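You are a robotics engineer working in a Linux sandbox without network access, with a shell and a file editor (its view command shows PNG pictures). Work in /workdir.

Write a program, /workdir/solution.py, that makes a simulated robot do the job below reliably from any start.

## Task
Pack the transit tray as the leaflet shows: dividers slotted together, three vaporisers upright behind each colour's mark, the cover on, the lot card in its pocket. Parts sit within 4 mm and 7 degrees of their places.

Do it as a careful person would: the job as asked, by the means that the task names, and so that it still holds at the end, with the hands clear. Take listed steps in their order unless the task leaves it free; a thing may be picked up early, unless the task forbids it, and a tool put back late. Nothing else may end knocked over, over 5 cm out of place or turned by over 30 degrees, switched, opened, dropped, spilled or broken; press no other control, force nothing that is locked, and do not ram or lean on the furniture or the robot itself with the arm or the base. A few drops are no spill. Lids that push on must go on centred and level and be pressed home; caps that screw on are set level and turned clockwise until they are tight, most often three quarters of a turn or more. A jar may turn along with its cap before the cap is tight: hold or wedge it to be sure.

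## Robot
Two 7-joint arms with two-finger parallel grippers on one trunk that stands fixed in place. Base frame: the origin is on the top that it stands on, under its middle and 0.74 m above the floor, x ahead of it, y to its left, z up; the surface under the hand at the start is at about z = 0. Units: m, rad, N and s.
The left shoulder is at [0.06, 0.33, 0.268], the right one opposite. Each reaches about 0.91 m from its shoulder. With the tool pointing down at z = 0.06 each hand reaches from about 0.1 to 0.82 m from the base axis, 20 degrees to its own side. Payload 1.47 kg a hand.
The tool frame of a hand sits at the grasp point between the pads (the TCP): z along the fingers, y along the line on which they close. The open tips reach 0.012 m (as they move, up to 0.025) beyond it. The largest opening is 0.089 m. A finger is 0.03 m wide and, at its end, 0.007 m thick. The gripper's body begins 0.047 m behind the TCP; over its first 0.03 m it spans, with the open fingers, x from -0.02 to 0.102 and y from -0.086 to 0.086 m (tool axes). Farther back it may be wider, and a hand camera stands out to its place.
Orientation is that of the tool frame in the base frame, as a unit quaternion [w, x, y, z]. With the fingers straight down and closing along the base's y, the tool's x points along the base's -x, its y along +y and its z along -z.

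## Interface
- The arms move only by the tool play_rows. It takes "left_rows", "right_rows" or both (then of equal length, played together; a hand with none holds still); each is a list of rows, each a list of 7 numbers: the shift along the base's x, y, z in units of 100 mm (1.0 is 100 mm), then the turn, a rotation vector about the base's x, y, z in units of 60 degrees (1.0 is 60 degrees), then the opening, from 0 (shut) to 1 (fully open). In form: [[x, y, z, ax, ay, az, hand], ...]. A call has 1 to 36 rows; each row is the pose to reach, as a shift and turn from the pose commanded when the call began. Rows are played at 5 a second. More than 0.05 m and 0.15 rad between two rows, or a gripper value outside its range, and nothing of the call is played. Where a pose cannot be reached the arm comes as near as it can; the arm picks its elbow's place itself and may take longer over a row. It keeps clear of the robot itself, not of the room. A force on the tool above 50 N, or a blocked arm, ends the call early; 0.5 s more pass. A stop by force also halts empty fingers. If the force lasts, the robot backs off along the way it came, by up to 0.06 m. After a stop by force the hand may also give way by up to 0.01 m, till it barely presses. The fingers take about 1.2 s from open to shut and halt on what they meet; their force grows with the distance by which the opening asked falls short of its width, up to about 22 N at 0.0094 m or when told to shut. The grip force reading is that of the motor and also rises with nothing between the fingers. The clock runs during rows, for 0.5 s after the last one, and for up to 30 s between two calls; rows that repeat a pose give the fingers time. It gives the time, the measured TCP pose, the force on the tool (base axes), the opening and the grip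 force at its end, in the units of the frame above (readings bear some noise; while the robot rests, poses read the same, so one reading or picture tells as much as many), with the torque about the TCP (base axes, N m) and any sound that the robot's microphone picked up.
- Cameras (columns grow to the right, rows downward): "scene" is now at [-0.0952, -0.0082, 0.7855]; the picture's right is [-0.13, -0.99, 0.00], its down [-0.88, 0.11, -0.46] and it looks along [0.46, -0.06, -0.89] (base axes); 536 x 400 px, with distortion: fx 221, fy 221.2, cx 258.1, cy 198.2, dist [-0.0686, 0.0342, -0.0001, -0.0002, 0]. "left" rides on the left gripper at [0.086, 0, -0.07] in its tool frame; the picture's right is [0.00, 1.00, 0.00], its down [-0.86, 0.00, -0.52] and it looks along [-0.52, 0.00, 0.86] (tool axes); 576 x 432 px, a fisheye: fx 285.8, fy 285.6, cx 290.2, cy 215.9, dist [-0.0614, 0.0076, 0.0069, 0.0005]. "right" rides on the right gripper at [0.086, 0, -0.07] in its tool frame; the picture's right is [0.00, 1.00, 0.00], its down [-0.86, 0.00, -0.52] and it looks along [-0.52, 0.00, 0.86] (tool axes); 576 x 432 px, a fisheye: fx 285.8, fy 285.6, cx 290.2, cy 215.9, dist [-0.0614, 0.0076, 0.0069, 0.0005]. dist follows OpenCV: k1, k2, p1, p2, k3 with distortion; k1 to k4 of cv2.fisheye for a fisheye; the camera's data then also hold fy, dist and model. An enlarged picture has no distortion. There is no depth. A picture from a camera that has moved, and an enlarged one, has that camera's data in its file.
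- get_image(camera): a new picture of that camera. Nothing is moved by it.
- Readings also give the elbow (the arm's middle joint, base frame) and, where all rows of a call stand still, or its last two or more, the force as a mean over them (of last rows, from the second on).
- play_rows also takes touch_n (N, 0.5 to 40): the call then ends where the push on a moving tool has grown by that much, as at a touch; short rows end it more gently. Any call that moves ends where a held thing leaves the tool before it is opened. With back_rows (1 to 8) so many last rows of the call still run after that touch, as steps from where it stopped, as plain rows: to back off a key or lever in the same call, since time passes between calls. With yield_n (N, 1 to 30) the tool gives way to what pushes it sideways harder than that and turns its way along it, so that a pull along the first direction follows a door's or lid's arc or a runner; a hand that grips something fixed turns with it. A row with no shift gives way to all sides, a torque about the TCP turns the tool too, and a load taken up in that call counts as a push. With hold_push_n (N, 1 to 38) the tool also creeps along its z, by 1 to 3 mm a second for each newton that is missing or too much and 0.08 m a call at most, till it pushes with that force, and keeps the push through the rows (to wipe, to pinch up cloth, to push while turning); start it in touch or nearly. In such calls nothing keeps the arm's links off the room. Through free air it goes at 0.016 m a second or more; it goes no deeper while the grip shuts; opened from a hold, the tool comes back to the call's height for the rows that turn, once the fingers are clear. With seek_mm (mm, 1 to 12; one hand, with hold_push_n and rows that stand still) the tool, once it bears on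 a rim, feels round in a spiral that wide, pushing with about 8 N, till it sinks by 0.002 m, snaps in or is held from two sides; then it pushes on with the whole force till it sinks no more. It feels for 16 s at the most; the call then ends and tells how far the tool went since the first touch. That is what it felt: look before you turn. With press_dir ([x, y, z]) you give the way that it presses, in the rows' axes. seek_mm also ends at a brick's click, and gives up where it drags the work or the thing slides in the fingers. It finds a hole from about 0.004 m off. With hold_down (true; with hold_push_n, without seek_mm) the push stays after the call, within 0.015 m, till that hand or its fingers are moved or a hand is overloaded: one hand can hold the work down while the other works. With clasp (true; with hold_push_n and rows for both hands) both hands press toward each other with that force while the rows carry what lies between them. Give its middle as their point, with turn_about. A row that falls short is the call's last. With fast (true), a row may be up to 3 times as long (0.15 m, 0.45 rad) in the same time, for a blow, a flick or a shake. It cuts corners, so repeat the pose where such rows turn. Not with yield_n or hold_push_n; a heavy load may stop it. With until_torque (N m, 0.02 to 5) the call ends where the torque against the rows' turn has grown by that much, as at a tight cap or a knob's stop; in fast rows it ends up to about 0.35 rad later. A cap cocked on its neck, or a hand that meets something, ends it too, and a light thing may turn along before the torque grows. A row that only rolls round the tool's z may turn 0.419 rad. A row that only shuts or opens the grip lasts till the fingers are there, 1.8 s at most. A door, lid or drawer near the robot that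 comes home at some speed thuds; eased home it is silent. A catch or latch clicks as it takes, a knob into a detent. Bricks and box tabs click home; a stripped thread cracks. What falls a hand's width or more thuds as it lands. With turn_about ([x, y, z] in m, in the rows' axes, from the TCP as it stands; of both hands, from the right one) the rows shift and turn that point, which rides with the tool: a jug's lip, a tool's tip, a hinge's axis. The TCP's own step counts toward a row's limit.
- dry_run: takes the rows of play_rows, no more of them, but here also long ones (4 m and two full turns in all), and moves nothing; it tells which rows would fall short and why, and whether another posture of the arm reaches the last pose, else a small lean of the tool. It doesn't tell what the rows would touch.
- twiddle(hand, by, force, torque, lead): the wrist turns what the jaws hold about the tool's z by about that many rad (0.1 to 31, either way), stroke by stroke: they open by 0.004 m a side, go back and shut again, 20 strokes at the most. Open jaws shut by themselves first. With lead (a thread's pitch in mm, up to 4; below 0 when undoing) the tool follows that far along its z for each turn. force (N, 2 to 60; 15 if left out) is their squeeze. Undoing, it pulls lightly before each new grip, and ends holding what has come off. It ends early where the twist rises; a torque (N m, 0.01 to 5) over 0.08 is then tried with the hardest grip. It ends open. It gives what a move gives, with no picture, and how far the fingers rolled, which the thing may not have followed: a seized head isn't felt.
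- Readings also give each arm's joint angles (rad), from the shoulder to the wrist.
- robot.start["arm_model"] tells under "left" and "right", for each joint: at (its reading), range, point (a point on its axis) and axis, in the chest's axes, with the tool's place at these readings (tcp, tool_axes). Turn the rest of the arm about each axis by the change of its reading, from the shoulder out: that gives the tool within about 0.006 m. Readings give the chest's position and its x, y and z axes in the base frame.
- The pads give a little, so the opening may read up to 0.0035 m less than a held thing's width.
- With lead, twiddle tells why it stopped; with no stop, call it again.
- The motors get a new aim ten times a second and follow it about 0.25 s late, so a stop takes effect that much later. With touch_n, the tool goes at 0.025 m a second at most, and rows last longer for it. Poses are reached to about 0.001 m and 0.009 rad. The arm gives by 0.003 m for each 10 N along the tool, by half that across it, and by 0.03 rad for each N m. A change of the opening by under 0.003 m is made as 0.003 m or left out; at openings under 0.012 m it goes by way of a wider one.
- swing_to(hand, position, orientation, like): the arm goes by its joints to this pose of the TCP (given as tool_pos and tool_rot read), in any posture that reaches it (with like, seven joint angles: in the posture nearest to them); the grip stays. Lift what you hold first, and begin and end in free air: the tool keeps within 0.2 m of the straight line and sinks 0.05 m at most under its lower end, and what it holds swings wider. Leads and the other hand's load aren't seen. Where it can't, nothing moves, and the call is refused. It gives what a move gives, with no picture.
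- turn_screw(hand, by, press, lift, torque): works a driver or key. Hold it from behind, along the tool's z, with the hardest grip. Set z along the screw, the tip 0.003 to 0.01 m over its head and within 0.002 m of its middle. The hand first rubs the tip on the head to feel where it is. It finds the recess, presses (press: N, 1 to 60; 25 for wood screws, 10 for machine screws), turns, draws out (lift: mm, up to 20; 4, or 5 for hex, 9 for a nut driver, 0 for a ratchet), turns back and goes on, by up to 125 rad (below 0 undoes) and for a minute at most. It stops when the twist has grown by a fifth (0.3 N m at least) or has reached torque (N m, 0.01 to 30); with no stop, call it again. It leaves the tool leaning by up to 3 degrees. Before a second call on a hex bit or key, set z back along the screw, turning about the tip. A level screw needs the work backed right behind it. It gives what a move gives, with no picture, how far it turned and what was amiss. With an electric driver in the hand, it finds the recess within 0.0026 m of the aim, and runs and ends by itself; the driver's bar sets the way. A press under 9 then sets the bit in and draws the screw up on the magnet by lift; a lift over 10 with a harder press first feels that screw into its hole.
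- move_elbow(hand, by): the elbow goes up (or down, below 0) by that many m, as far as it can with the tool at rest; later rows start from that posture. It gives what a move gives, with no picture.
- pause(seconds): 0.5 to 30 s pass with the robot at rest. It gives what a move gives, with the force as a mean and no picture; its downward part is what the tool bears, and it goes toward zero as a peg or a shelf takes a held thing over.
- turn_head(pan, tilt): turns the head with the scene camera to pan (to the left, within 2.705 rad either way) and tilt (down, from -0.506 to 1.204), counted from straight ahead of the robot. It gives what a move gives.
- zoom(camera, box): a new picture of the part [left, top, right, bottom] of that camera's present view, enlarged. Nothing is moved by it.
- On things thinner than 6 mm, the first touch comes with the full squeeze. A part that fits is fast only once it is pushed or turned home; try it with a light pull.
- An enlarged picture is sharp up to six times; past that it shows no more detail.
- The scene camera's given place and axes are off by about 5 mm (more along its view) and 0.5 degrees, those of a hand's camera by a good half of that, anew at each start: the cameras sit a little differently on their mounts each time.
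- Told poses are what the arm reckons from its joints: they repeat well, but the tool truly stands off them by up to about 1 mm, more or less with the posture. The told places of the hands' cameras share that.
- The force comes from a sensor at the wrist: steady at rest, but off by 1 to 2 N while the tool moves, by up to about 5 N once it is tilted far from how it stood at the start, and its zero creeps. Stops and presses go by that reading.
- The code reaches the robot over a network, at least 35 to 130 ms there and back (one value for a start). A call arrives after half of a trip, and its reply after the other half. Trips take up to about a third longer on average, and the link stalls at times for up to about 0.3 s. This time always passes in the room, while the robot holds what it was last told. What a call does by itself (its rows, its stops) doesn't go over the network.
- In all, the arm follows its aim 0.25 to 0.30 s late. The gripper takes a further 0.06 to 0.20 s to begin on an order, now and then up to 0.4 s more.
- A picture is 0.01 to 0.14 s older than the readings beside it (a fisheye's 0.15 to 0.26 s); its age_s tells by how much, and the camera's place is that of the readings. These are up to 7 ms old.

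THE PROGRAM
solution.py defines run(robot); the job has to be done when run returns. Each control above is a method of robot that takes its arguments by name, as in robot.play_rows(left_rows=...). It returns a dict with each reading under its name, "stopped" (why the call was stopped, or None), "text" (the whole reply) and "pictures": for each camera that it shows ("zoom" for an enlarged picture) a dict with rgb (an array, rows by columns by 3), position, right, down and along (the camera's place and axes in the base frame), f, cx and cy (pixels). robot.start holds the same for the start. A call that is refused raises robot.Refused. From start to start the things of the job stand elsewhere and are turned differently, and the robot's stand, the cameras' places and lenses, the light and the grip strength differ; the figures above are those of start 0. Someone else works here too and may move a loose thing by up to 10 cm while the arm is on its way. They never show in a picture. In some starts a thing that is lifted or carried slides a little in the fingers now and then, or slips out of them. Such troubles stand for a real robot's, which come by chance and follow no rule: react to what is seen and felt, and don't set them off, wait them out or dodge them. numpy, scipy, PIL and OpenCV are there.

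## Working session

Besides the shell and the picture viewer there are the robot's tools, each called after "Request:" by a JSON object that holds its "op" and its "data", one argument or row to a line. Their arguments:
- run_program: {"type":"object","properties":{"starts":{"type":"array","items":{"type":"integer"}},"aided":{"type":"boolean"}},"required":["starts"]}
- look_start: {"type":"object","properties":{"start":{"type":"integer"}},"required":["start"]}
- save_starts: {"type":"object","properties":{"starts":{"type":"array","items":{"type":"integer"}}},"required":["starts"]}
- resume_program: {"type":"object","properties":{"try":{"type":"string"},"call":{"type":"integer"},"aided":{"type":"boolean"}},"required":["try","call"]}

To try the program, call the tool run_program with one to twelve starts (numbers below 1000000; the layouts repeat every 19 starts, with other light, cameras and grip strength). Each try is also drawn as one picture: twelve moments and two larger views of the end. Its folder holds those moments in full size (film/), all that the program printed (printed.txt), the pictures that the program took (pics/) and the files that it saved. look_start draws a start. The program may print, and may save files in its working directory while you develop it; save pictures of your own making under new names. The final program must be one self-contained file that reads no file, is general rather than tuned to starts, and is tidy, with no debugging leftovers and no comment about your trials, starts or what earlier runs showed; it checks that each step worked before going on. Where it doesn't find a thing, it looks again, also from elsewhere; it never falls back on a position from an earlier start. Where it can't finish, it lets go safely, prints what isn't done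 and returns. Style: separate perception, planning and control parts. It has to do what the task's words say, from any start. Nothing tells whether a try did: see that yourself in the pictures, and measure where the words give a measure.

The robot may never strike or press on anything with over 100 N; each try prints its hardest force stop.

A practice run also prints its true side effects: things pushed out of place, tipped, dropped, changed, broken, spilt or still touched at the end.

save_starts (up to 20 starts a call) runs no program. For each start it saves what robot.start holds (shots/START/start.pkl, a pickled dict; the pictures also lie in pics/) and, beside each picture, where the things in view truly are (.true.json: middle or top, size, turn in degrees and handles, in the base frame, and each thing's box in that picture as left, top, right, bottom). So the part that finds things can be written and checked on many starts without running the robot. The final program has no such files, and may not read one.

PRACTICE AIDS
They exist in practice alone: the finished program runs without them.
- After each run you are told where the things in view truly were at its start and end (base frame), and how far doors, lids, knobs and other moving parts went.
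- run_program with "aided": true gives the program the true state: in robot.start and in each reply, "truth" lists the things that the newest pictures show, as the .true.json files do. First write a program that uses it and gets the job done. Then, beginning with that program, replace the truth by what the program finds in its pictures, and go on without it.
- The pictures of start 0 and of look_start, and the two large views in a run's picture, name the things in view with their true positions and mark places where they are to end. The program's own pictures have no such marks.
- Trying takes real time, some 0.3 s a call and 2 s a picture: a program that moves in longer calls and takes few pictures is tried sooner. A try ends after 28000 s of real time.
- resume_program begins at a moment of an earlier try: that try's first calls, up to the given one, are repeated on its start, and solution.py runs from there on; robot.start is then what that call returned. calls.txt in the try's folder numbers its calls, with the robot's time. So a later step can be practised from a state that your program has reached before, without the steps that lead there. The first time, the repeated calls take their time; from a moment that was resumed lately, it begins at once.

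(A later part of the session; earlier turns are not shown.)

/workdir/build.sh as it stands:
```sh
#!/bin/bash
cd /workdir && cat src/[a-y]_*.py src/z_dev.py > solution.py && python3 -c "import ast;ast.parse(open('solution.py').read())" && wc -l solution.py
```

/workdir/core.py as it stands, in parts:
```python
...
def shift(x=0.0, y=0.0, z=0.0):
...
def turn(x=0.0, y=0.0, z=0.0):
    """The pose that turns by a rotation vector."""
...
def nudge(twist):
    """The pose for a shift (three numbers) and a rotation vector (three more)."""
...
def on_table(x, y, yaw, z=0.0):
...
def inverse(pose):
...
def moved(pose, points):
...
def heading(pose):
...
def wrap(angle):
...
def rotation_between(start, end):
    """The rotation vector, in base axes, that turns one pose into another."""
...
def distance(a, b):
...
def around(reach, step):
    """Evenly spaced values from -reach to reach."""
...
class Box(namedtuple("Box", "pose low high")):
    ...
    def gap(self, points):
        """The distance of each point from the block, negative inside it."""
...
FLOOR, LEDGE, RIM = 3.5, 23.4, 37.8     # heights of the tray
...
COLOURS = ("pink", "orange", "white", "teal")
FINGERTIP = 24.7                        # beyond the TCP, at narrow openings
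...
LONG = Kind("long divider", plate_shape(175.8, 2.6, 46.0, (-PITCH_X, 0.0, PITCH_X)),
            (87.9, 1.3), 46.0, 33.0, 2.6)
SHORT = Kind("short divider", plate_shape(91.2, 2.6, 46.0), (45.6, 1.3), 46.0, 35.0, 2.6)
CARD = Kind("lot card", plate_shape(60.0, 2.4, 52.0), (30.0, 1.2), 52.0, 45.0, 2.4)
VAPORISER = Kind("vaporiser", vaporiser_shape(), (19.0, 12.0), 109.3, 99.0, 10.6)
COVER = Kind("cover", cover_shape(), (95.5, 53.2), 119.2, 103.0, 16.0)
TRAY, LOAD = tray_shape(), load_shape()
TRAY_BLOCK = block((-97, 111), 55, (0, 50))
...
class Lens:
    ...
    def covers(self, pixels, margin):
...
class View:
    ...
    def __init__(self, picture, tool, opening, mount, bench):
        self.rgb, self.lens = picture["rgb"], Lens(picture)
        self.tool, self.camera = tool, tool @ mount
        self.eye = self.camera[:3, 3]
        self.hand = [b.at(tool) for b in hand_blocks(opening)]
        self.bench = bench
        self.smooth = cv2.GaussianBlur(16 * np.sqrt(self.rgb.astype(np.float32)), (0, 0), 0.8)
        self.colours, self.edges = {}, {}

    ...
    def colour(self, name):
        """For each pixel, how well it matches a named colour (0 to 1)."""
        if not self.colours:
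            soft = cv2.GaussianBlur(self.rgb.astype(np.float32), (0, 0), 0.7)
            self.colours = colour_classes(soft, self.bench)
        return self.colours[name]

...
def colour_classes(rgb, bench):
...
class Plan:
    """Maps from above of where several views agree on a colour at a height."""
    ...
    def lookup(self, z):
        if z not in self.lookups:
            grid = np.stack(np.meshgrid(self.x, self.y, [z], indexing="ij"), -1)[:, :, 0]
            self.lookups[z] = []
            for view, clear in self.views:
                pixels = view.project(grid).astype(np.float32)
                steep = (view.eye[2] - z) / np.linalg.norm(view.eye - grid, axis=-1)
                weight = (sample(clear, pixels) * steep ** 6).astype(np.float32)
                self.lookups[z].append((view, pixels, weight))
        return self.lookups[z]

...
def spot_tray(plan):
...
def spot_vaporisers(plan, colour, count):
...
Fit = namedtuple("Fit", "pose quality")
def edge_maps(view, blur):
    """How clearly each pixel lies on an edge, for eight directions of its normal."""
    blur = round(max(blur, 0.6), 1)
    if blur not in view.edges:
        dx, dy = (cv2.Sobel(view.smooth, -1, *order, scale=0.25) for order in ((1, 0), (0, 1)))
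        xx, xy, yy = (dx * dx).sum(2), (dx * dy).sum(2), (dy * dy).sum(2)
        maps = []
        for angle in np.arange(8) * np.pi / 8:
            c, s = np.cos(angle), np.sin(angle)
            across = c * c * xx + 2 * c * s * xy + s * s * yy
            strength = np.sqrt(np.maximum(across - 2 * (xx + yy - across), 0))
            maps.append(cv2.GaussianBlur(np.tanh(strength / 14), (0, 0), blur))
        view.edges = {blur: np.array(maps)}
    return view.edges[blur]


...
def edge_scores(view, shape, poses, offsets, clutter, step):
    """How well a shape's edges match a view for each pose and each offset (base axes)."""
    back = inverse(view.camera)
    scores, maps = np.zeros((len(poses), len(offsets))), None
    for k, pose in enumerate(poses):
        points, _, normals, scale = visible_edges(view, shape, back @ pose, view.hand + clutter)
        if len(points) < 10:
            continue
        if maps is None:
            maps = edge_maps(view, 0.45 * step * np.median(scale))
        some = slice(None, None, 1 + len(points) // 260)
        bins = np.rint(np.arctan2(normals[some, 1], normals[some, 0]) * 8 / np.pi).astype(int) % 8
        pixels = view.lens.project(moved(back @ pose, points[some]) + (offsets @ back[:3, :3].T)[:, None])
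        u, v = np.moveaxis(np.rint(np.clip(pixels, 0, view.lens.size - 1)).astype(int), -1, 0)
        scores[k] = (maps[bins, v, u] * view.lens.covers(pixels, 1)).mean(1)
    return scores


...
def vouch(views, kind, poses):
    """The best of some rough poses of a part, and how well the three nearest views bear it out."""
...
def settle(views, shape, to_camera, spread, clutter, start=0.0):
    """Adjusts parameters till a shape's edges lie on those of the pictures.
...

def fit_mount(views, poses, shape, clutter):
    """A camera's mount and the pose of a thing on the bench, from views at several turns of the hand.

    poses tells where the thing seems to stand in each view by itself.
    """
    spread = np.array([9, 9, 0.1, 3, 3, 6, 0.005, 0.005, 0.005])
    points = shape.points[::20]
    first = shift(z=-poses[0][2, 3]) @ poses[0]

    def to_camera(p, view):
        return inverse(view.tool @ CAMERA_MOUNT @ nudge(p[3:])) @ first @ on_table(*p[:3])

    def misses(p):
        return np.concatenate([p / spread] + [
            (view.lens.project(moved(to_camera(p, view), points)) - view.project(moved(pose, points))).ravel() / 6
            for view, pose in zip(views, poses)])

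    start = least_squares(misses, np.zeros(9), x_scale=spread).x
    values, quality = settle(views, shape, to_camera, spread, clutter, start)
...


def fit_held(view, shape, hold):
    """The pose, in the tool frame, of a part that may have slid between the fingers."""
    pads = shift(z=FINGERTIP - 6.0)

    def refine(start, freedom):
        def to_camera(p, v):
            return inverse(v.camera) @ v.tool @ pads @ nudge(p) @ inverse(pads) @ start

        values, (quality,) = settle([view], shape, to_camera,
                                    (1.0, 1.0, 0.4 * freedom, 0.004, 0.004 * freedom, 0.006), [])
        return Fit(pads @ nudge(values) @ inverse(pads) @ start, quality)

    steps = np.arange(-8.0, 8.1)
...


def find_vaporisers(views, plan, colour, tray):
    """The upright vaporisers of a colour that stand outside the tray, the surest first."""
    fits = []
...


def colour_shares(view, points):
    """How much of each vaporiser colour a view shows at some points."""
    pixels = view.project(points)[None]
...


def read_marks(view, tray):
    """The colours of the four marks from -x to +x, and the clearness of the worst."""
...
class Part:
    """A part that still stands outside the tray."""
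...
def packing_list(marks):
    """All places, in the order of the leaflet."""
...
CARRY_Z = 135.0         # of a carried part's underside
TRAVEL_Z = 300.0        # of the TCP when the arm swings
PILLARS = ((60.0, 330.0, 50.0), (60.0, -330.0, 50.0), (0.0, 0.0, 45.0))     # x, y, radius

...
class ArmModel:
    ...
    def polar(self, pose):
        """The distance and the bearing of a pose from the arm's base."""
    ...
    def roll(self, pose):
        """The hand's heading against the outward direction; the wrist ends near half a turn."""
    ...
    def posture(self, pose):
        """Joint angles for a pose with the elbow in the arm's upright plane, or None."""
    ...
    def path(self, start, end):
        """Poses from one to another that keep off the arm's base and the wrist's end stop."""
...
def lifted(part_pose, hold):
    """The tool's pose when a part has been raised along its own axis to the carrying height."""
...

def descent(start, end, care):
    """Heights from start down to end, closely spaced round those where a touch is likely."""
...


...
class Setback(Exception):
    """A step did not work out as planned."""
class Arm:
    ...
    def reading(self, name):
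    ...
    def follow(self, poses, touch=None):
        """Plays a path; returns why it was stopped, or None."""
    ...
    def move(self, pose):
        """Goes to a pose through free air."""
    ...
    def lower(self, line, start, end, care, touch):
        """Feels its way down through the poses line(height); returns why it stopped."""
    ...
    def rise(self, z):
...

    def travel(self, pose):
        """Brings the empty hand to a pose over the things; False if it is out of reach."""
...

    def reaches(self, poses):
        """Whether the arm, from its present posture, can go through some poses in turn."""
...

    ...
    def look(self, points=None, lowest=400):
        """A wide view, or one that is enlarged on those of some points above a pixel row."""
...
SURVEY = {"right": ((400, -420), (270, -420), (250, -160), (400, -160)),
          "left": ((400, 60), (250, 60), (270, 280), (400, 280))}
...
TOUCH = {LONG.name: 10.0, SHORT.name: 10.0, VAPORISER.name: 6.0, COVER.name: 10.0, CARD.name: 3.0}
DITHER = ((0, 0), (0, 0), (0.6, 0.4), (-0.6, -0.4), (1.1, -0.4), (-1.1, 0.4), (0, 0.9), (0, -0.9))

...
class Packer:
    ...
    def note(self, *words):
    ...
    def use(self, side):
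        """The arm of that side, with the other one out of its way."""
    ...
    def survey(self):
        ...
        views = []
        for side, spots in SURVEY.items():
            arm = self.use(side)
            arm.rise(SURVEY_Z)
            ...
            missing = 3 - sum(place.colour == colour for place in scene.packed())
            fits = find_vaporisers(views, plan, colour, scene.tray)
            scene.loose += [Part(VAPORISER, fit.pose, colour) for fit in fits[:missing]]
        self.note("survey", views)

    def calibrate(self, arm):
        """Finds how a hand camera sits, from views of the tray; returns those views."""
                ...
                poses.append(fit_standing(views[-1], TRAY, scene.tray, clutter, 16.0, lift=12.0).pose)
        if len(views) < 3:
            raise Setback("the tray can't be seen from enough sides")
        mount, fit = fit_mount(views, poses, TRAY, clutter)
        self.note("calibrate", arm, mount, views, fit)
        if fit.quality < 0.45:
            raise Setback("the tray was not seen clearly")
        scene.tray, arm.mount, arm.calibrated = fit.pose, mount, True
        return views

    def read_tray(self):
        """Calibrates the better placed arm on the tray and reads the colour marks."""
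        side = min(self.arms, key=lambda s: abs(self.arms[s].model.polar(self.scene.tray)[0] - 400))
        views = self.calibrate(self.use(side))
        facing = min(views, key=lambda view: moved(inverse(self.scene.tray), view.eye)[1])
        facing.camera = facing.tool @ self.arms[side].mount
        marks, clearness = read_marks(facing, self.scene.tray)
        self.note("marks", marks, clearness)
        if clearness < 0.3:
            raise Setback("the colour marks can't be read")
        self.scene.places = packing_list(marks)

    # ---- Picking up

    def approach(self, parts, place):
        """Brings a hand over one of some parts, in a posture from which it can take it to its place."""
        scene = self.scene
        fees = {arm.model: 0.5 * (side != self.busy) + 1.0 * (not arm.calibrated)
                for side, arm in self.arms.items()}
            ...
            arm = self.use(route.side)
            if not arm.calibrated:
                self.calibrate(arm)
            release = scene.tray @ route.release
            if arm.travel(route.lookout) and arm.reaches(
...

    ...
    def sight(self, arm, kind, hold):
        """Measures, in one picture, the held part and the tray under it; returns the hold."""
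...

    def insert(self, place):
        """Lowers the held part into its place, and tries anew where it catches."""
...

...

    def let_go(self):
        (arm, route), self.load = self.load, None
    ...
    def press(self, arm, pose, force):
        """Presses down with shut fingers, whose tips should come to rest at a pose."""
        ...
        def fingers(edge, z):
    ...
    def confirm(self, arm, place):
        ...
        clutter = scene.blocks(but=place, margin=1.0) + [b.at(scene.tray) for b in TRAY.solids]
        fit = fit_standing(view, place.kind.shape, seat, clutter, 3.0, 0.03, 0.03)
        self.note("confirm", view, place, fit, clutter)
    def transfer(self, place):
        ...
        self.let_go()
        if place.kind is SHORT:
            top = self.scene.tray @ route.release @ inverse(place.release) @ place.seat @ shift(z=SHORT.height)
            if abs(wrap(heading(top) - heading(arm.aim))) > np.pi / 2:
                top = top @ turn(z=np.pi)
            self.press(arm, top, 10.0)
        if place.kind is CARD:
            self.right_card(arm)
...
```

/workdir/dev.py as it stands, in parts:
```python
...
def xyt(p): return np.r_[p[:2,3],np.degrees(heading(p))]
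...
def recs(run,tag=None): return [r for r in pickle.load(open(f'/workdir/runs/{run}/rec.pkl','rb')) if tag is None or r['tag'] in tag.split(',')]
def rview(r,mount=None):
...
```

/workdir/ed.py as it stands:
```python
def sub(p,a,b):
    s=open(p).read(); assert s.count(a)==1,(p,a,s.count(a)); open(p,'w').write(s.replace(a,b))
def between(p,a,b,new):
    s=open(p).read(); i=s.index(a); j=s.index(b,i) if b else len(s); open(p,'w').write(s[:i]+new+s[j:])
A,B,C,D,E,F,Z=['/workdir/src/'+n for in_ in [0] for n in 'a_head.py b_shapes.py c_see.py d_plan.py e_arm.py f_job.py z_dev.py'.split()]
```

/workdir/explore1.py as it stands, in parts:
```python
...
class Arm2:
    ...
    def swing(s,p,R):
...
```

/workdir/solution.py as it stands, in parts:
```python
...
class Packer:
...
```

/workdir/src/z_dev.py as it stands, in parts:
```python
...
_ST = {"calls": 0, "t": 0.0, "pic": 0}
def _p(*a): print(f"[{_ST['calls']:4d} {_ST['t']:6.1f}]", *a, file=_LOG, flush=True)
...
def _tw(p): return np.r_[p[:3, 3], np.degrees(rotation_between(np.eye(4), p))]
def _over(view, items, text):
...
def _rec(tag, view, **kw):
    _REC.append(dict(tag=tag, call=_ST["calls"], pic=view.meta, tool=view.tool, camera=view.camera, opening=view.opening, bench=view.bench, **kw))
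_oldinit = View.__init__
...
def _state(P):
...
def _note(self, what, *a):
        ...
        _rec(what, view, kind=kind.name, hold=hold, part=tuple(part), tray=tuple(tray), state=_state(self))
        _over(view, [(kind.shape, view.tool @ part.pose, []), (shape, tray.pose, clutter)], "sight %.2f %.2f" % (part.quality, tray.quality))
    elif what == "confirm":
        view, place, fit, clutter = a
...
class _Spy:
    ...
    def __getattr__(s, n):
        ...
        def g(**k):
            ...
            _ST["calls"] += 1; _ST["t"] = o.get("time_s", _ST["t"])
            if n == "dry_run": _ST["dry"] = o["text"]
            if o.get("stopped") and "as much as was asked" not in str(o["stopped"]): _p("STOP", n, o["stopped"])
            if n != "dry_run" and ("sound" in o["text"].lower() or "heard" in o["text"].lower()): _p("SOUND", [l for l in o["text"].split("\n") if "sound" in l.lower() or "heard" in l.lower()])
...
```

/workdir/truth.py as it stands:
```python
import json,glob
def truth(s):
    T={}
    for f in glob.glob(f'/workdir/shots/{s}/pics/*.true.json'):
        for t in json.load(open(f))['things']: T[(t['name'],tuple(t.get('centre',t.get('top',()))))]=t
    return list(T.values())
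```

```bash
cd /workdir && cat > e1.py <<'EOF'
from ed import *
# ---- memory
sub(C,'''            self.colours = colour_classes(soft, self.bench)
        return self.colours[name]''','''            self.colours = {key: np.uint8(255 * share) for key, share in colour_classes(soft, self.bench).items()}
        return self.colours[name] / np.float32(255)''')
sub(C,'''        if z not in self.lookups:
            grid''','''        if z not in self.lookups:
            self.lookups = dict(list(self.lookups.items())[-3:])
            grid''')
sub(C,'''maps.append(cv2.GaussianBlur(np.tanh(strength / 14), (0, 0), blur))''','''maps.append(np.uint8(255 * cv2.GaussianBlur(np.tanh(strength / 14), (0, 0), blur)))''')
sub(C,'''view.lens.covers(pixels, 1)).mean(1)''','''view.lens.covers(pixels, 1)).mean(1) / 255''')
sub(C,'''        self.smooth = cv2.GaussianBlur(16 * np.sqrt(self.rgb.astype(np.float32)), (0, 0), 0.8)''','''        self.smooth = cv2.GaussianBlur(16 * np.sqrt(self.rgb.astype(np.float32)), (0, 0), 0.8)''')
# ---- vaporiser candidates
between(C,'def find_vaporisers','def colour_shares','''def find_vaporisers(views, plan, colour, tray, count):
    """Up to so many upright vaporisers of a colour that stand outside the tray, the surest first."""
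    fits = []
    for rank, (score, pose) in enumerate(spot_vaporisers(plan, colour, 90)):
        if score < 0.05 or (rank >= 8 and sum(fit.quality > 0.66 for fit in fits) >= count):
            break
        if distance(pose, tray) < 560 and TRAY_BLOCK.at(tray).gap(pose[None, :3, 3])[0] > 5:
            fits.append(vouch(views, VAPORISER, [on_table(*pose[:2, 3], yaw) for yaw in around(1.5, 0.21)]))
    return sorted((fit for fit in fits if fit.quality > 0.6), key=lambda fit: -fit.quality)[:count]


''')
sub(F,'''            fits = find_vaporisers(views, plan, colour, scene.tray)
            scene.loose += [Part(VAPORISER, fit.pose, colour) for fit in fits[:missing]]''','''            fits = find_vaporisers(views, plan, colour, scene.tray, missing) if missing else []
            scene.loose += [Part(VAPORISER, fit.pose, colour) for fit in fits]''')
# ---- mount with a known tray
sub(C,'''def fit_mount(views, poses, shape, clutter):''','''def fit_mount(views, poses, shape, clutter, known=None):''')
sub(C,'''    poses tells where the thing seems to stand in each view by itself.
    """
    spread = np.array([9, 9, 0.1, 3, 3, 6, 0.005, 0.005, 0.005])
    points = shape.points[::20]
    first = shift(z=-poses[0][2, 3]) @ poses[0]
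''','''    poses tells where the thing seems to stand in each view by itself, and
    known where the other camera has found it.
    """
    doubt = (9.0, 9.0, 0.1) if known is None else (1.0, 1.0, 0.005)
    spread = np.array([*doubt, 3, 3, 6, 0.005, 0.005, 0.005])
    points = shape.points[::20]
    first = shift(z=-poses[0][2, 3]) @ poses[0] if known is None else known
''')
between(C,'def fit_held','def find_vaporisers','''def fit_held(view, shape, hold):
    """The pose, in the tool frame, of a part between the fingers."""
    pads = shift(z=FINGERTIP - 6.0)

    def to_camera(p, v):
        return inverse(v.camera) @ v.tool @ pads @ nudge(p) @ inverse(pads) @ hold

    values, (quality,) = settle([view], shape, to_camera, (0.7, 1.0, 0.2, 0.003, 0.002, 0.006), [])
    return Fit(pads @ nudge(values) @ inverse(pads) @ hold, quality)


''')
# ---- deeper grips
sub(B,"(87.9, 1.3), 46.0, 33.0, 2.6)","(87.9, 1.3), 46.0, 20.0, 2.6)")
sub(B,"(45.6, 1.3), 46.0, 35.0, 2.6)","(45.6, 1.3), 46.0, 29.0, 2.6)")
sub(D,'''def descent(start, end, care):''','''def slanted(kind, rim, slide, tilt, depth):
    """A divider's pose against its place, when it is tilted about its leading end at the rim's height."""
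    return shift(slide + kind.half[0], 0, rim) @ turn(y=tilt) @ shift(-kind.half[0], 0, -depth)


def descent(start, end, care):''')
sub(D,'''PILLARS = ((60.0, 330.0, 50.0), (60.0, -330.0, 50.0), (0.0, 0.0, 45.0))     # x, y, radius''','''PILLARS = ((60.0, 330.0, 50.0), (60.0, -330.0, 50.0), (0.0, 0.0, 45.0))     # x, y, radius''')
# ---- swing fallback
between(E,'    def travel(self, pose):','    def reaches','''    def swing(self, pose):
        """Goes to a pose high over the things, by the joints or else along a path."""
        like = self.model.posture(pose)
        if like is None:
            return False
        try:
            self.reply = self.robot.swing_to(
                hand=self.side, position=(pose[:3, 3] / 1000).tolist(),
                orientation=np.roll(Rotation.from_matrix(pose[:3, :3]).as_quat(), 1).tolist(),
                like=np.clip(like, *self.model.limits.T).tolist())
            self.aim = pose
        except self.robot.Refused:
            if self.reaches([pose]):
                self.follow(self.model.path(self.aim, pose))
        arrived = not self.reply["stopped"] and distance(pose, self.pose) < 3.0
        if not arrived:
            self.aim = self.pose
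        return arrived

    def travel(self, pose):
        """Brings the empty hand to a pose over the things; False if it is out of reach."""
        turned = abs(self.model.roll(pose) - self.model.roll(self.aim))
        if distance(self.aim, pose) > 70.0 or turned > 0.5:
            self.rise(TRAVEL_Z)
            if not self.swing(shift(z=max(0.0, TRAVEL_Z - pose[2, 3])) @ pose):
                return False
        if distance(self.aim, pose) < 0.5 and np.linalg.norm(rotation_between(self.aim, pose)) < 0.005:
            return True
        if not self.reaches([pose]):
            return False
        self.move(pose)
        return True

''')
# ---- job
sub(F,'''        for side, spots in SURVEY.items():
            arm = self.use(side)''','''        for side in sorted(SURVEY, key=lambda side: side != self.busy):
            arm, spots = self.use(side), SURVEY[side]''')
sub(F,'''        if len(views) < 3:
            raise Setback("the tray can't be seen from enough sides")
        mount, fit = fit_mount(views, poses, TRAY, clutter)
        self.note("calibrate", arm, mount, views, fit)
        if fit.quality < 0.45:
            raise Setback("the tray was not seen clearly")
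        scene.tray, arm.mount, arm.calibrated = fit.pose, mount, True
        return views
''','''        if len(views) < (3 if known is None else 1):
            return []
        mount, fit = fit_mount(views, poses, TRAY, clutter, known)
        self.note("calibrate", arm, mount, views, fit)
        if fit.quality < 0.45:
            return []
        scene.tray, arm.mount, arm.calibrated = fit.pose, mount, True
        for view in views:
            view.camera = view.tool @ mount
        return views
''')
sub(F,'''    def calibrate(self, arm):''','''    def calibrate(self, arm, known=None):''')
between(F,'    def read_tray','    # ---- Picking up','''    def read_tray(self):
        """Calibrates both cameras on the empty tray and reads its colour marks."""
        scene = self.scene
        first, second = sorted(self.arms, key=lambda s: abs(self.arms[s].model.polar(scene.tray)[0] - 400))
        views = self.calibrate(self.use(first))
        views += self.calibrate(self.use(second), scene.tray if views else None)
        if not views:
            raise Setback("it was not seen clearly")
        facing = min(views, key=lambda view: moved(inverse(scene.tray), view.eye)[1])
        marks, clearness = read_marks(facing, scene.tray)
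        self.note("marks", marks, clearness)
        if clearness < 0.3:
            raise Setback("the colour marks can't be read")
        scene.places = packing_list(marks)

''')
sub(F,"1.0 * (not arm.calibrated)","6.0 * (not arm.calibrated)")
sub(F,'''            if not arm.calibrated:
                self.calibrate(arm)
''','')
between(F,'    def insert(self, place):','    def let_go','''    def lead_in(self, arm, place, goal, hold):
        """Leads a divider into its grooves, one end first; returns its height over the goal, or None."""
        kind, rim = place.kind, RIM - place.release[2, 3]
        tilt = SLANT[kind.name]
        depth = kind.half[0] * tilt

        def tool(slide, share, z=0.0):
            return goal @ slanted(kind, rim, slide, tilt * share, depth - z) @ inverse(hold)

        start = place.guides[0] - rim + depth + 5.0
        arm.move(tool(-SLIDE, 1.0, start))
        stopped = arm.lower(lambda z: tool(-SLIDE, 1.0, z), start, 0.0, (start - 5.0, depth), 3.0)
        self.note("toe", bool(stopped), arm, goal, hold)
        if stopped:
            return None
        arm.follow([tool(slide, 1.0) for slide in np.linspace(-SLIDE, SLIDE, 4)])
        self.note("slid", False, arm, goal, hold)
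        stopped = arm.follow([tool(SLIDE + 0.4 * t, 1.0 - t) for t in np.linspace(0.1, 1.0, 10)], 3.0)
        self.note("heel", bool(stopped), arm, goal, hold)
        return None if stopped else rim - depth

    def insert(self, place):
        """Lowers the held part into its place, and tries anew where it catches."""
        (arm, route), scene, kind = self.load, self.scene, place.kind
        divider = kind in (LONG, SHORT)
        arm.move(lifted(scene.tray @ route.release, route.hold))
        hold = self.sight(arm, kind, route.hold)
        height, poised = CARRY_Z - route.release[2, 3], place.guides[0] + 12.0
        overshoot = 0.0 if kind in (SHORT, CARD) else 2.5
        for attempt, (dx, dy) in enumerate(DITHER):
            def line(z):
                return scene.tray @ route.release @ shift(dx, dy, z) @ inverse(hold)

            arm.move(line(height))
            if attempt or divider:
                if height > poised and arm.lower(line, height, poised, (), TOUCH[kind.name]):
                    raise Setback("something is in its way")
                height, hold = poised, self.sight(arm, kind, hold)
                arm.move(line(height))
            if divider:
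                height = self.lead_in(arm, place, line(0.0) @ hold, hold)
                dx += SLIDE
            if height is not None:
                stopped = arm.lower(line, height, -overshoot, place.guides[divider:] + (0.0,), TOUCH[kind.name])
                left = (inverse(line(0.0) @ hold) @ arm.pose @ hold)[2, 3]
                self.note("lowered", bool(stopped), arm, line(0.0) @ hold, hold)
                if left < SEATED[kind.name]:
                    return
            height = poised
            arm.rise(line(height)[2, 3])
        raise Setback("it does not go in")

''')
sub(F,'''DITHER =''','''SEATED = {LONG.name: 8.0, SHORT.name: 6.0, VAPORISER.name: 12.0, COVER.name: 9.0, CARD.name: 2.5}
PRESS = {LONG.name: 8.0, SHORT.name: 10.0, COVER.name: 25.0}
SLANT = {LONG.name: 0.07, SHORT.name: 0.06}
SLIDE = 1.4
DITHER =''')
sub(F,'''        if place.kind is SHORT:
            top = self.scene.tray @ route.release @ inverse(place.release) @ place.seat @ shift(z=SHORT.height)
            if abs(wrap(heading(top) - heading(arm.aim))) > np.pi / 2:
                top = top @ turn(z=np.pi)
            self.press(arm, top, 10.0)
''','''        if place.kind.name in PRESS:
            top = self.scene.tray @ place.seat @ shift(z=place.kind.height)
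            if abs(wrap(heading(top) - heading(arm.aim))) > np.pi / 2:
                top = top @ turn(z=np.pi)
            if self.press(arm, top, PRESS[place.kind.name]) > 2.5:
                raise Setback("it does not sit right down")
''')
sub(F,"clutter, 3.0, 0.03, 0.03)","clutter, 4.0, 0.03, 0.03)")
# ---- dev
sub(Z,'''    elif what == "confirm":''','''    elif what in ("toe", "slid", "heel", "lowered"):
        st, arm, goal, hold = a; R = (goal[:3, :3]).T
        _p(" ", what, "STOP" if st else "", "at", _tw(inverse(goal) @ arm.pose @ hold), "F", R @ arm.reading("force"), "T", R @ arm.reading("wrist_torque") * 100, "w %.1f" % arm.width)
    elif what == "confirm":''')
sub(Z,'''        _over(view, [(kind.shape, view.tool @ part.pose, []), (shape''','''        if _ST.get("truth") is not None:
            arm = self.load.arm; wide = arm.look(); _rec("wide", wide, kind=kind.name, hold=self.load.route.hold, state=_state(self))
            c = moved(view.tool @ self.load.route.hold, (0, 0, kind.height / 2))
            for t in _ST["truth"]:
                at = np.array(t.get("centre", t.get("top"))) * 1e3
                if np.linalg.norm(at - c) < 25: _p("  TRUTH", t["name"], (view.tool @ self.load.route.hold)[:3, :3].T @ (at - c), t.get("size"))
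        _over(view, [(kind.shape, view.tool @ part.pose, []), (shape''')
sub(Z,'''            if n == "dry_run": _ST["dry"] = o["text"]''','''            if n == "dry_run": _ST["dry"] = o["text"]
            if n in ("zoom", "get_image") and "truth" in o: _ST["truth"] = o["truth"].get("things") if isinstance(o["truth"], dict) else o["truth"]''')
sub(Z,'''bench=view.bench, **kw))''','''bench=view.bench, truth=_ST.get("truth"), **kw))''')
EOF
python3 e1.py && ./build.sh && python3 - <<'EOF'
import json,glob
f=glob.glob('/workdir/shots/0/pics/*.true.json')[0]
print(open(f).read()[:900])
EOF
grep -l truth runs/*/printed.txt | head; ls runs | head -30; cat t18.py; cat t13.py
```

```text
1670 solution.py
{"time_s": 0.0, "things": [{"name": "transit tray", "centre": [0.286, -0.068, 0.019], "size": [0.207, 0.108, 0.038], "yaw": -86.0, "tilt": 0, "foot_top_z": [0.0, 0.038], "box": [234, 185, 290, 221]}, {"name": "long divider", "centre": [0.379, -0.056, 0.027], "size": [0.176, 0.003, 0.046], "yaw": -91.0, "tilt": 0, "foot_top_z": [0.004, 0.05], "box": [234, 176, 278, 186]}, {"name": "long divider", "centre": [0.403, -0.057, 0.027], "size": [0.176, 0.003, 0.046], "yaw": -91.0, "tilt": 0, "foot_top_z": [0.004, 0.05], "box": [234, 171, 278, 180]}, {"name": "short divider", "centre": [0.427, -0.057, 0.027], "size": [0.091, 0.003, 0.046], "yaw": -91.0, "tilt": 0, "foot_top_z": [0.004, 0.05], "box": [244, 167, 266, 176]}, {"name": "short divider", "centre": [0.451, -0.057, 0.027], "size": [0.091, 0.003, 0.046], "yaw": -91.0, "tilt": 0, "foot_top_z": [0.004, 0.05], "box": [243, 163, 265, 169]}, {"
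runs/003_start0/printed.txt
002_start1
003_start0
004_start0
005_start0
006_start0
006_start1
006_start13
006_start14
006_start15
006_start16
006_start17
006_start3
006_start4
006_start5
006_start6
006_start9
007_start15
008_start0
008_start15
009_start0
009_start15
009_start4
010_start19
010_start20
010_start21
010_start22
010_start23
010_start25
010_start26
010_start28
from dev import *
import resource
m=lambda:resource.getrusage(0).ru_maxrss//1024
print(m());V=survey_views(0);print(m());P=Plan(V);t=spot_tray(P)[1];spot_rack(P,0);spot_cover(P);print(m())
for c in COLOURS: find_vaporisers(V,P,c,t)
print(m())
from dev import *
from truth import truth
exec(open('t12.py').read().split("def wide")[1].split("if __name__")[0].join(["def wide",""]))
for s,V in [(s,survey_views(s)) for s in [0,1,3,4,5,6,9,13,14,15,16,17]]+[(0,wide('009_start0')[:8]),(4,wide('009_start4')[:8])]:
    P=Plan(V);T=truth(s);t0=time.time();o='';tray=spot_tray(P)[1]
    for col in COLOURS:
        tt=np.array([np.r_[np.array(t['centre'][:2])*1e3,t['yaw']] for t in T if col in t['name']])
        o+=col[0]+' '
        for f in find_vaporisers(V,P,col,tray):
            o+='%.2f'%f.quality
            if len(tt):
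                d=xyt(f.pose)-tt;d=d[np.hypot(d[:,0],d[:,1]).argmin()];o+='(%.0f,%.0f)'%(np.hypot(*d[:2]),(d[2]+90)%180-90)
            o+=' '
    print(s,o,'%.0fs'%(time.time()-t0))
```

```bash
cd /workdir && sed -i 's/find_vaporisers(V,P,c,t)/print(len(find_vaporisers(V,P,c,t,3)))/' t18.py && python3 t18.py; cat > t13.py <<'EOF'
from dev import *
from truth import truth
for run in sys.argv[1:]:
    s=int(run.split('start')[1])%19
    V=[rview(r) for r in recs(run,'survey')[:8]]
    P=Plan(V);T=truth(s);t0=time.time();o='';tray=spot_tray(P)[1]
    for col in COLOURS:
        tt=np.array([np.r_[np.array(t['centre'][:2])*1e3,t['yaw']] for t in T if col in t['name']])
        o+=col[0]+' '
        for f in find_vaporisers(V,P,col,tray,3):
            o+='%.2f'%f.quality
            if len(tt):
                d=xyt(f.pose)-tt;d=d[np.hypot(d[:,0],d[:,1]).argmin()];o+='(%.0f,%.0f)'%(np.hypot(*d[:2]),(d[2]+90)%180-90)
            o+=' '
    print(s,o,'%.0fs'%(time.time()-t0))
EOF
python3 t13.py 010_start21 010_start19 010_start22 010_start26; cut -c1-300 runs/003_start0/printed.txt | grep truth | head -3
```

```text
91
128
228
3
3
3
3
240
2 p 0.78(2,4) 0.77(2,-0) 0.74(3,0) o 0.84(2,-1) 0.80(3,3) 0.74(3,5) w 0.79(1,5) 0.79(2,3) 0.72(2,4) t 0.75 0.74 0.73  10s
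0 p 0.74(2,-5) 0.73(1,3) 0.71(4,-6) o 0.78(1,0) 0.76(2,-2) 0.76(2,-1) w 0.78(1,0) 0.77(2,-8) 0.70(4,6) t 0.72 0.68 0.67  8s
3 p 0.77(1,-0) 0.77(1,4) 0.69(4,-3) o 0.80(2,0) 0.79(3,2) 0.75(5,2) w 0.75(3,-1) 0.73(4,3) 0.71(3,3) t 0.73 0.72 0.69  8s
7 p 0.75(3,-2) 0.74(1,2) 0.70(4,-1) o 0.82(1,-5) 0.72(3,-3) 0.67(5,-1) w 0.74(2,-1) 0.67(2,-5) 0.65(3,5) t 0.71 0.71 0.69  17s
```

```bash
cd /workdir && cat > h_lim.py <<'EOF'
_oldtransfer = Packer.transfer
class _Done(Exception): pass
def _limited(self, place):
    if self.scene.places.index(place) >= 5: raise _Done("limit")
    _oldtransfer(self, place)
Packer.transfer = _limited
EOF
./build.sh && cat h_lim.py >> solution.py
```

```text
1670 solution.py
```

Request:
{"op": "run_program", "data": {
  "starts": [25,32],
  "aided": true
}}

```text
start 25: the program ran to its end; ended at 1003 s after 686 calls; force stops 0; side effects: none; picture: runs/013_start25/film.png
truly, at the start (base frame, m): transit tray middle [0.26, -0.264, 0.019], turned -92.0 degrees; long divider middle [0.356, -0.257, 0.027], turned -97.0 degrees; long divider middle [0.38, -0.26, 0.027], turned -97.0 degrees; short divider middle [0.404, -0.263, 0.027], turned -97.0 degrees; short divider middle [0.428, -0.266, 0.027], turned -97.0 degrees; short divider middle [0.452, -0.269, 0.027], turned -97.0 degrees; lot card middle [0.475, -0.272, 0.03], turned -97.0 degrees; pink vaporiser middle [0.491, 0.031, 0.055], turned -105.0 degrees; pink vaporiser middle [0.351, -0.048, 0.055], turned -92.0 degrees; pink vaporiser middle [0.158, -0.102, 0.055], turned -68.0 degrees; orange vaporiser middle [0.419, -0.016, 0.055], turned -122.0 degrees; orange vaporiser middle [0.167, -0.158, 0.055], turned -88.0 degrees; orange vaporiser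 middle [0.222, -0.031, 0.055], turned -86.0 degrees; white vaporiser middle [0.216, -0.12, 0.055], turned -94.0 degrees; white vaporiser middle [0.436, -0.171, 0.055], turned -80.0 degrees; white vaporiser middle [0.425, -0.082, 0.055], turned -75.0 degrees
truly, at the end (base frame, m): transit tray middle [0.264, -0.27, 0.019], turned -91.0 degrees; long divider middle [0.278, -0.263, 0.027], turned -91.0 degrees; long divider middle [0.249, -0.262, 0.027], turned -91.0 degrees; short divider middle [0.264, -0.263, 0.027], turned -1.0 degrees; short divider middle [0.265, -0.221, 0.027], turned -1.0 degrees; short divider middle [0.263, -0.305, 0.027], turned 179.0 degrees; lot card middle [0.474, -0.272, 0.03], turned -97.0 degrees; pink vaporiser middle [0.491, 0.031, 0.055], turned -105.0 degrees; pink vaporiser middle [0.351, -0.048, 0.055], turned -92.0 degrees; pink vaporiser middle [0.158, -0.102, 0.055], turned -68.0 degrees; orange vaporiser middle [0.419, -0.016, 0.055], turned -122.0 degrees; orange vaporiser middle [0.167, -0.158, 0.055], turned -88.0 degrees; orange vaporiser middle [0.222, -0.031, 0.055], turned -86.0 degrees; white vaporiser middle [0.216, -0.12, 0.055], turned -94.0 degrees; white vaporiser middle [0.436, -0.171, 0.055], turned -80.0 degrees; white vaporiser middle [0.425, -0.082, 0.055], turned -75.0 degrees
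short divider: it does not go in
short divider: it does not go in
<run_path>._Done: limit

start 32: the program ran to its end; ended at 572 s after 368 calls; force stops 0; side effects: none; picture: runs/013_start32/film.png
truly, at the start (base frame, m): transit tray middle [0.238, -0.25, 0.019], turned -87.0 degrees; long divider middle [0.372, -0.277, 0.027], turned -79.0 degrees; long divider middle [0.396, -0.272, 0.027], turned -79.0 degrees; short divider middle [0.419, -0.268, 0.027], turned -79.0 degrees; short divider middle [0.443, -0.263, 0.027], turned -79.0 degrees; short divider middle [0.467, -0.259, 0.027], turned -79.0 degrees; lot card middle [0.49, -0.254, 0.03], turned -79.0 degrees; pink vaporiser middle [0.512, 0.02, 0.055], turned -124.0 degrees; pink vaporiser middle [0.358, -0.025, 0.055], turned -80.0 degrees; pink vaporiser middle [0.253, 0.028, 0.055], turned -108.0 degrees; orange vaporiser middle [0.459, -0.027, 0.055], turned -104.0 degrees; orange vaporiser middle [0.227, -0.108, 0.055], turned -94.0 degrees; orange vaporiser middle [0.144, -0.049, 0.055], turned -107.0 degrees; white vaporiser middle [0.312, -0.019, 0.055], turned -91.0 degrees; white vaporiser middle [0.354, -0.143, 0.055], turned -59.0 degrees; white vaporiser middle [0.43, -0.141, 0.055], turned -80.0 degrees
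truly, at the end (base frame, m): transit tray middle [0.238, -0.25, 0.019], turned -87.0 degrees; long divider middle [0.252, -0.243, 0.027], turned -87.0 degrees; long divider middle [0.396, -0.269, 0.027], turned -79.0 degrees; short divider middle [0.42, -0.267, 0.027], turned -79.0 degrees; short divider middle [0.444, -0.263, 0.027], turned -79.0 degrees; short divider middle [0.467, -0.259, 0.027], turned -79.0 degrees; lot card middle [0.491, -0.254, 0.03], turned -80.0 degrees; pink vaporiser middle [0.512, 0.02, 0.055], turned -124.0 degrees; pink vaporiser middle [0.358, -0.025, 0.055], turned -80.0 degrees; pink vaporiser middle [0.253, 0.028, 0.055], turned -108.0 degrees; orange vaporiser middle [0.459, -0.027, 0.055], turned -104.0 degrees; orange vaporiser middle [0.227, -0.108, 0.055], turned -94.0 degrees; orange vaporiser middle [0.144, -0.049, 0.055], turned -107.0 degrees; white vaporiser middle [0.312, -0.019, 0.055], turned -91.0 degrees; white vaporiser middle [0.354, -0.143, 0.055], turned -59.0 degrees; white vaporiser middle [0.43, -0.141, 0.055], turned -80.0 degrees
long divider: the right arm was held up: None
long divider: the right arm was held up: None
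long divider: the right arm was held up: None
long divider: the right arm was held up: None
not done: long divider
```

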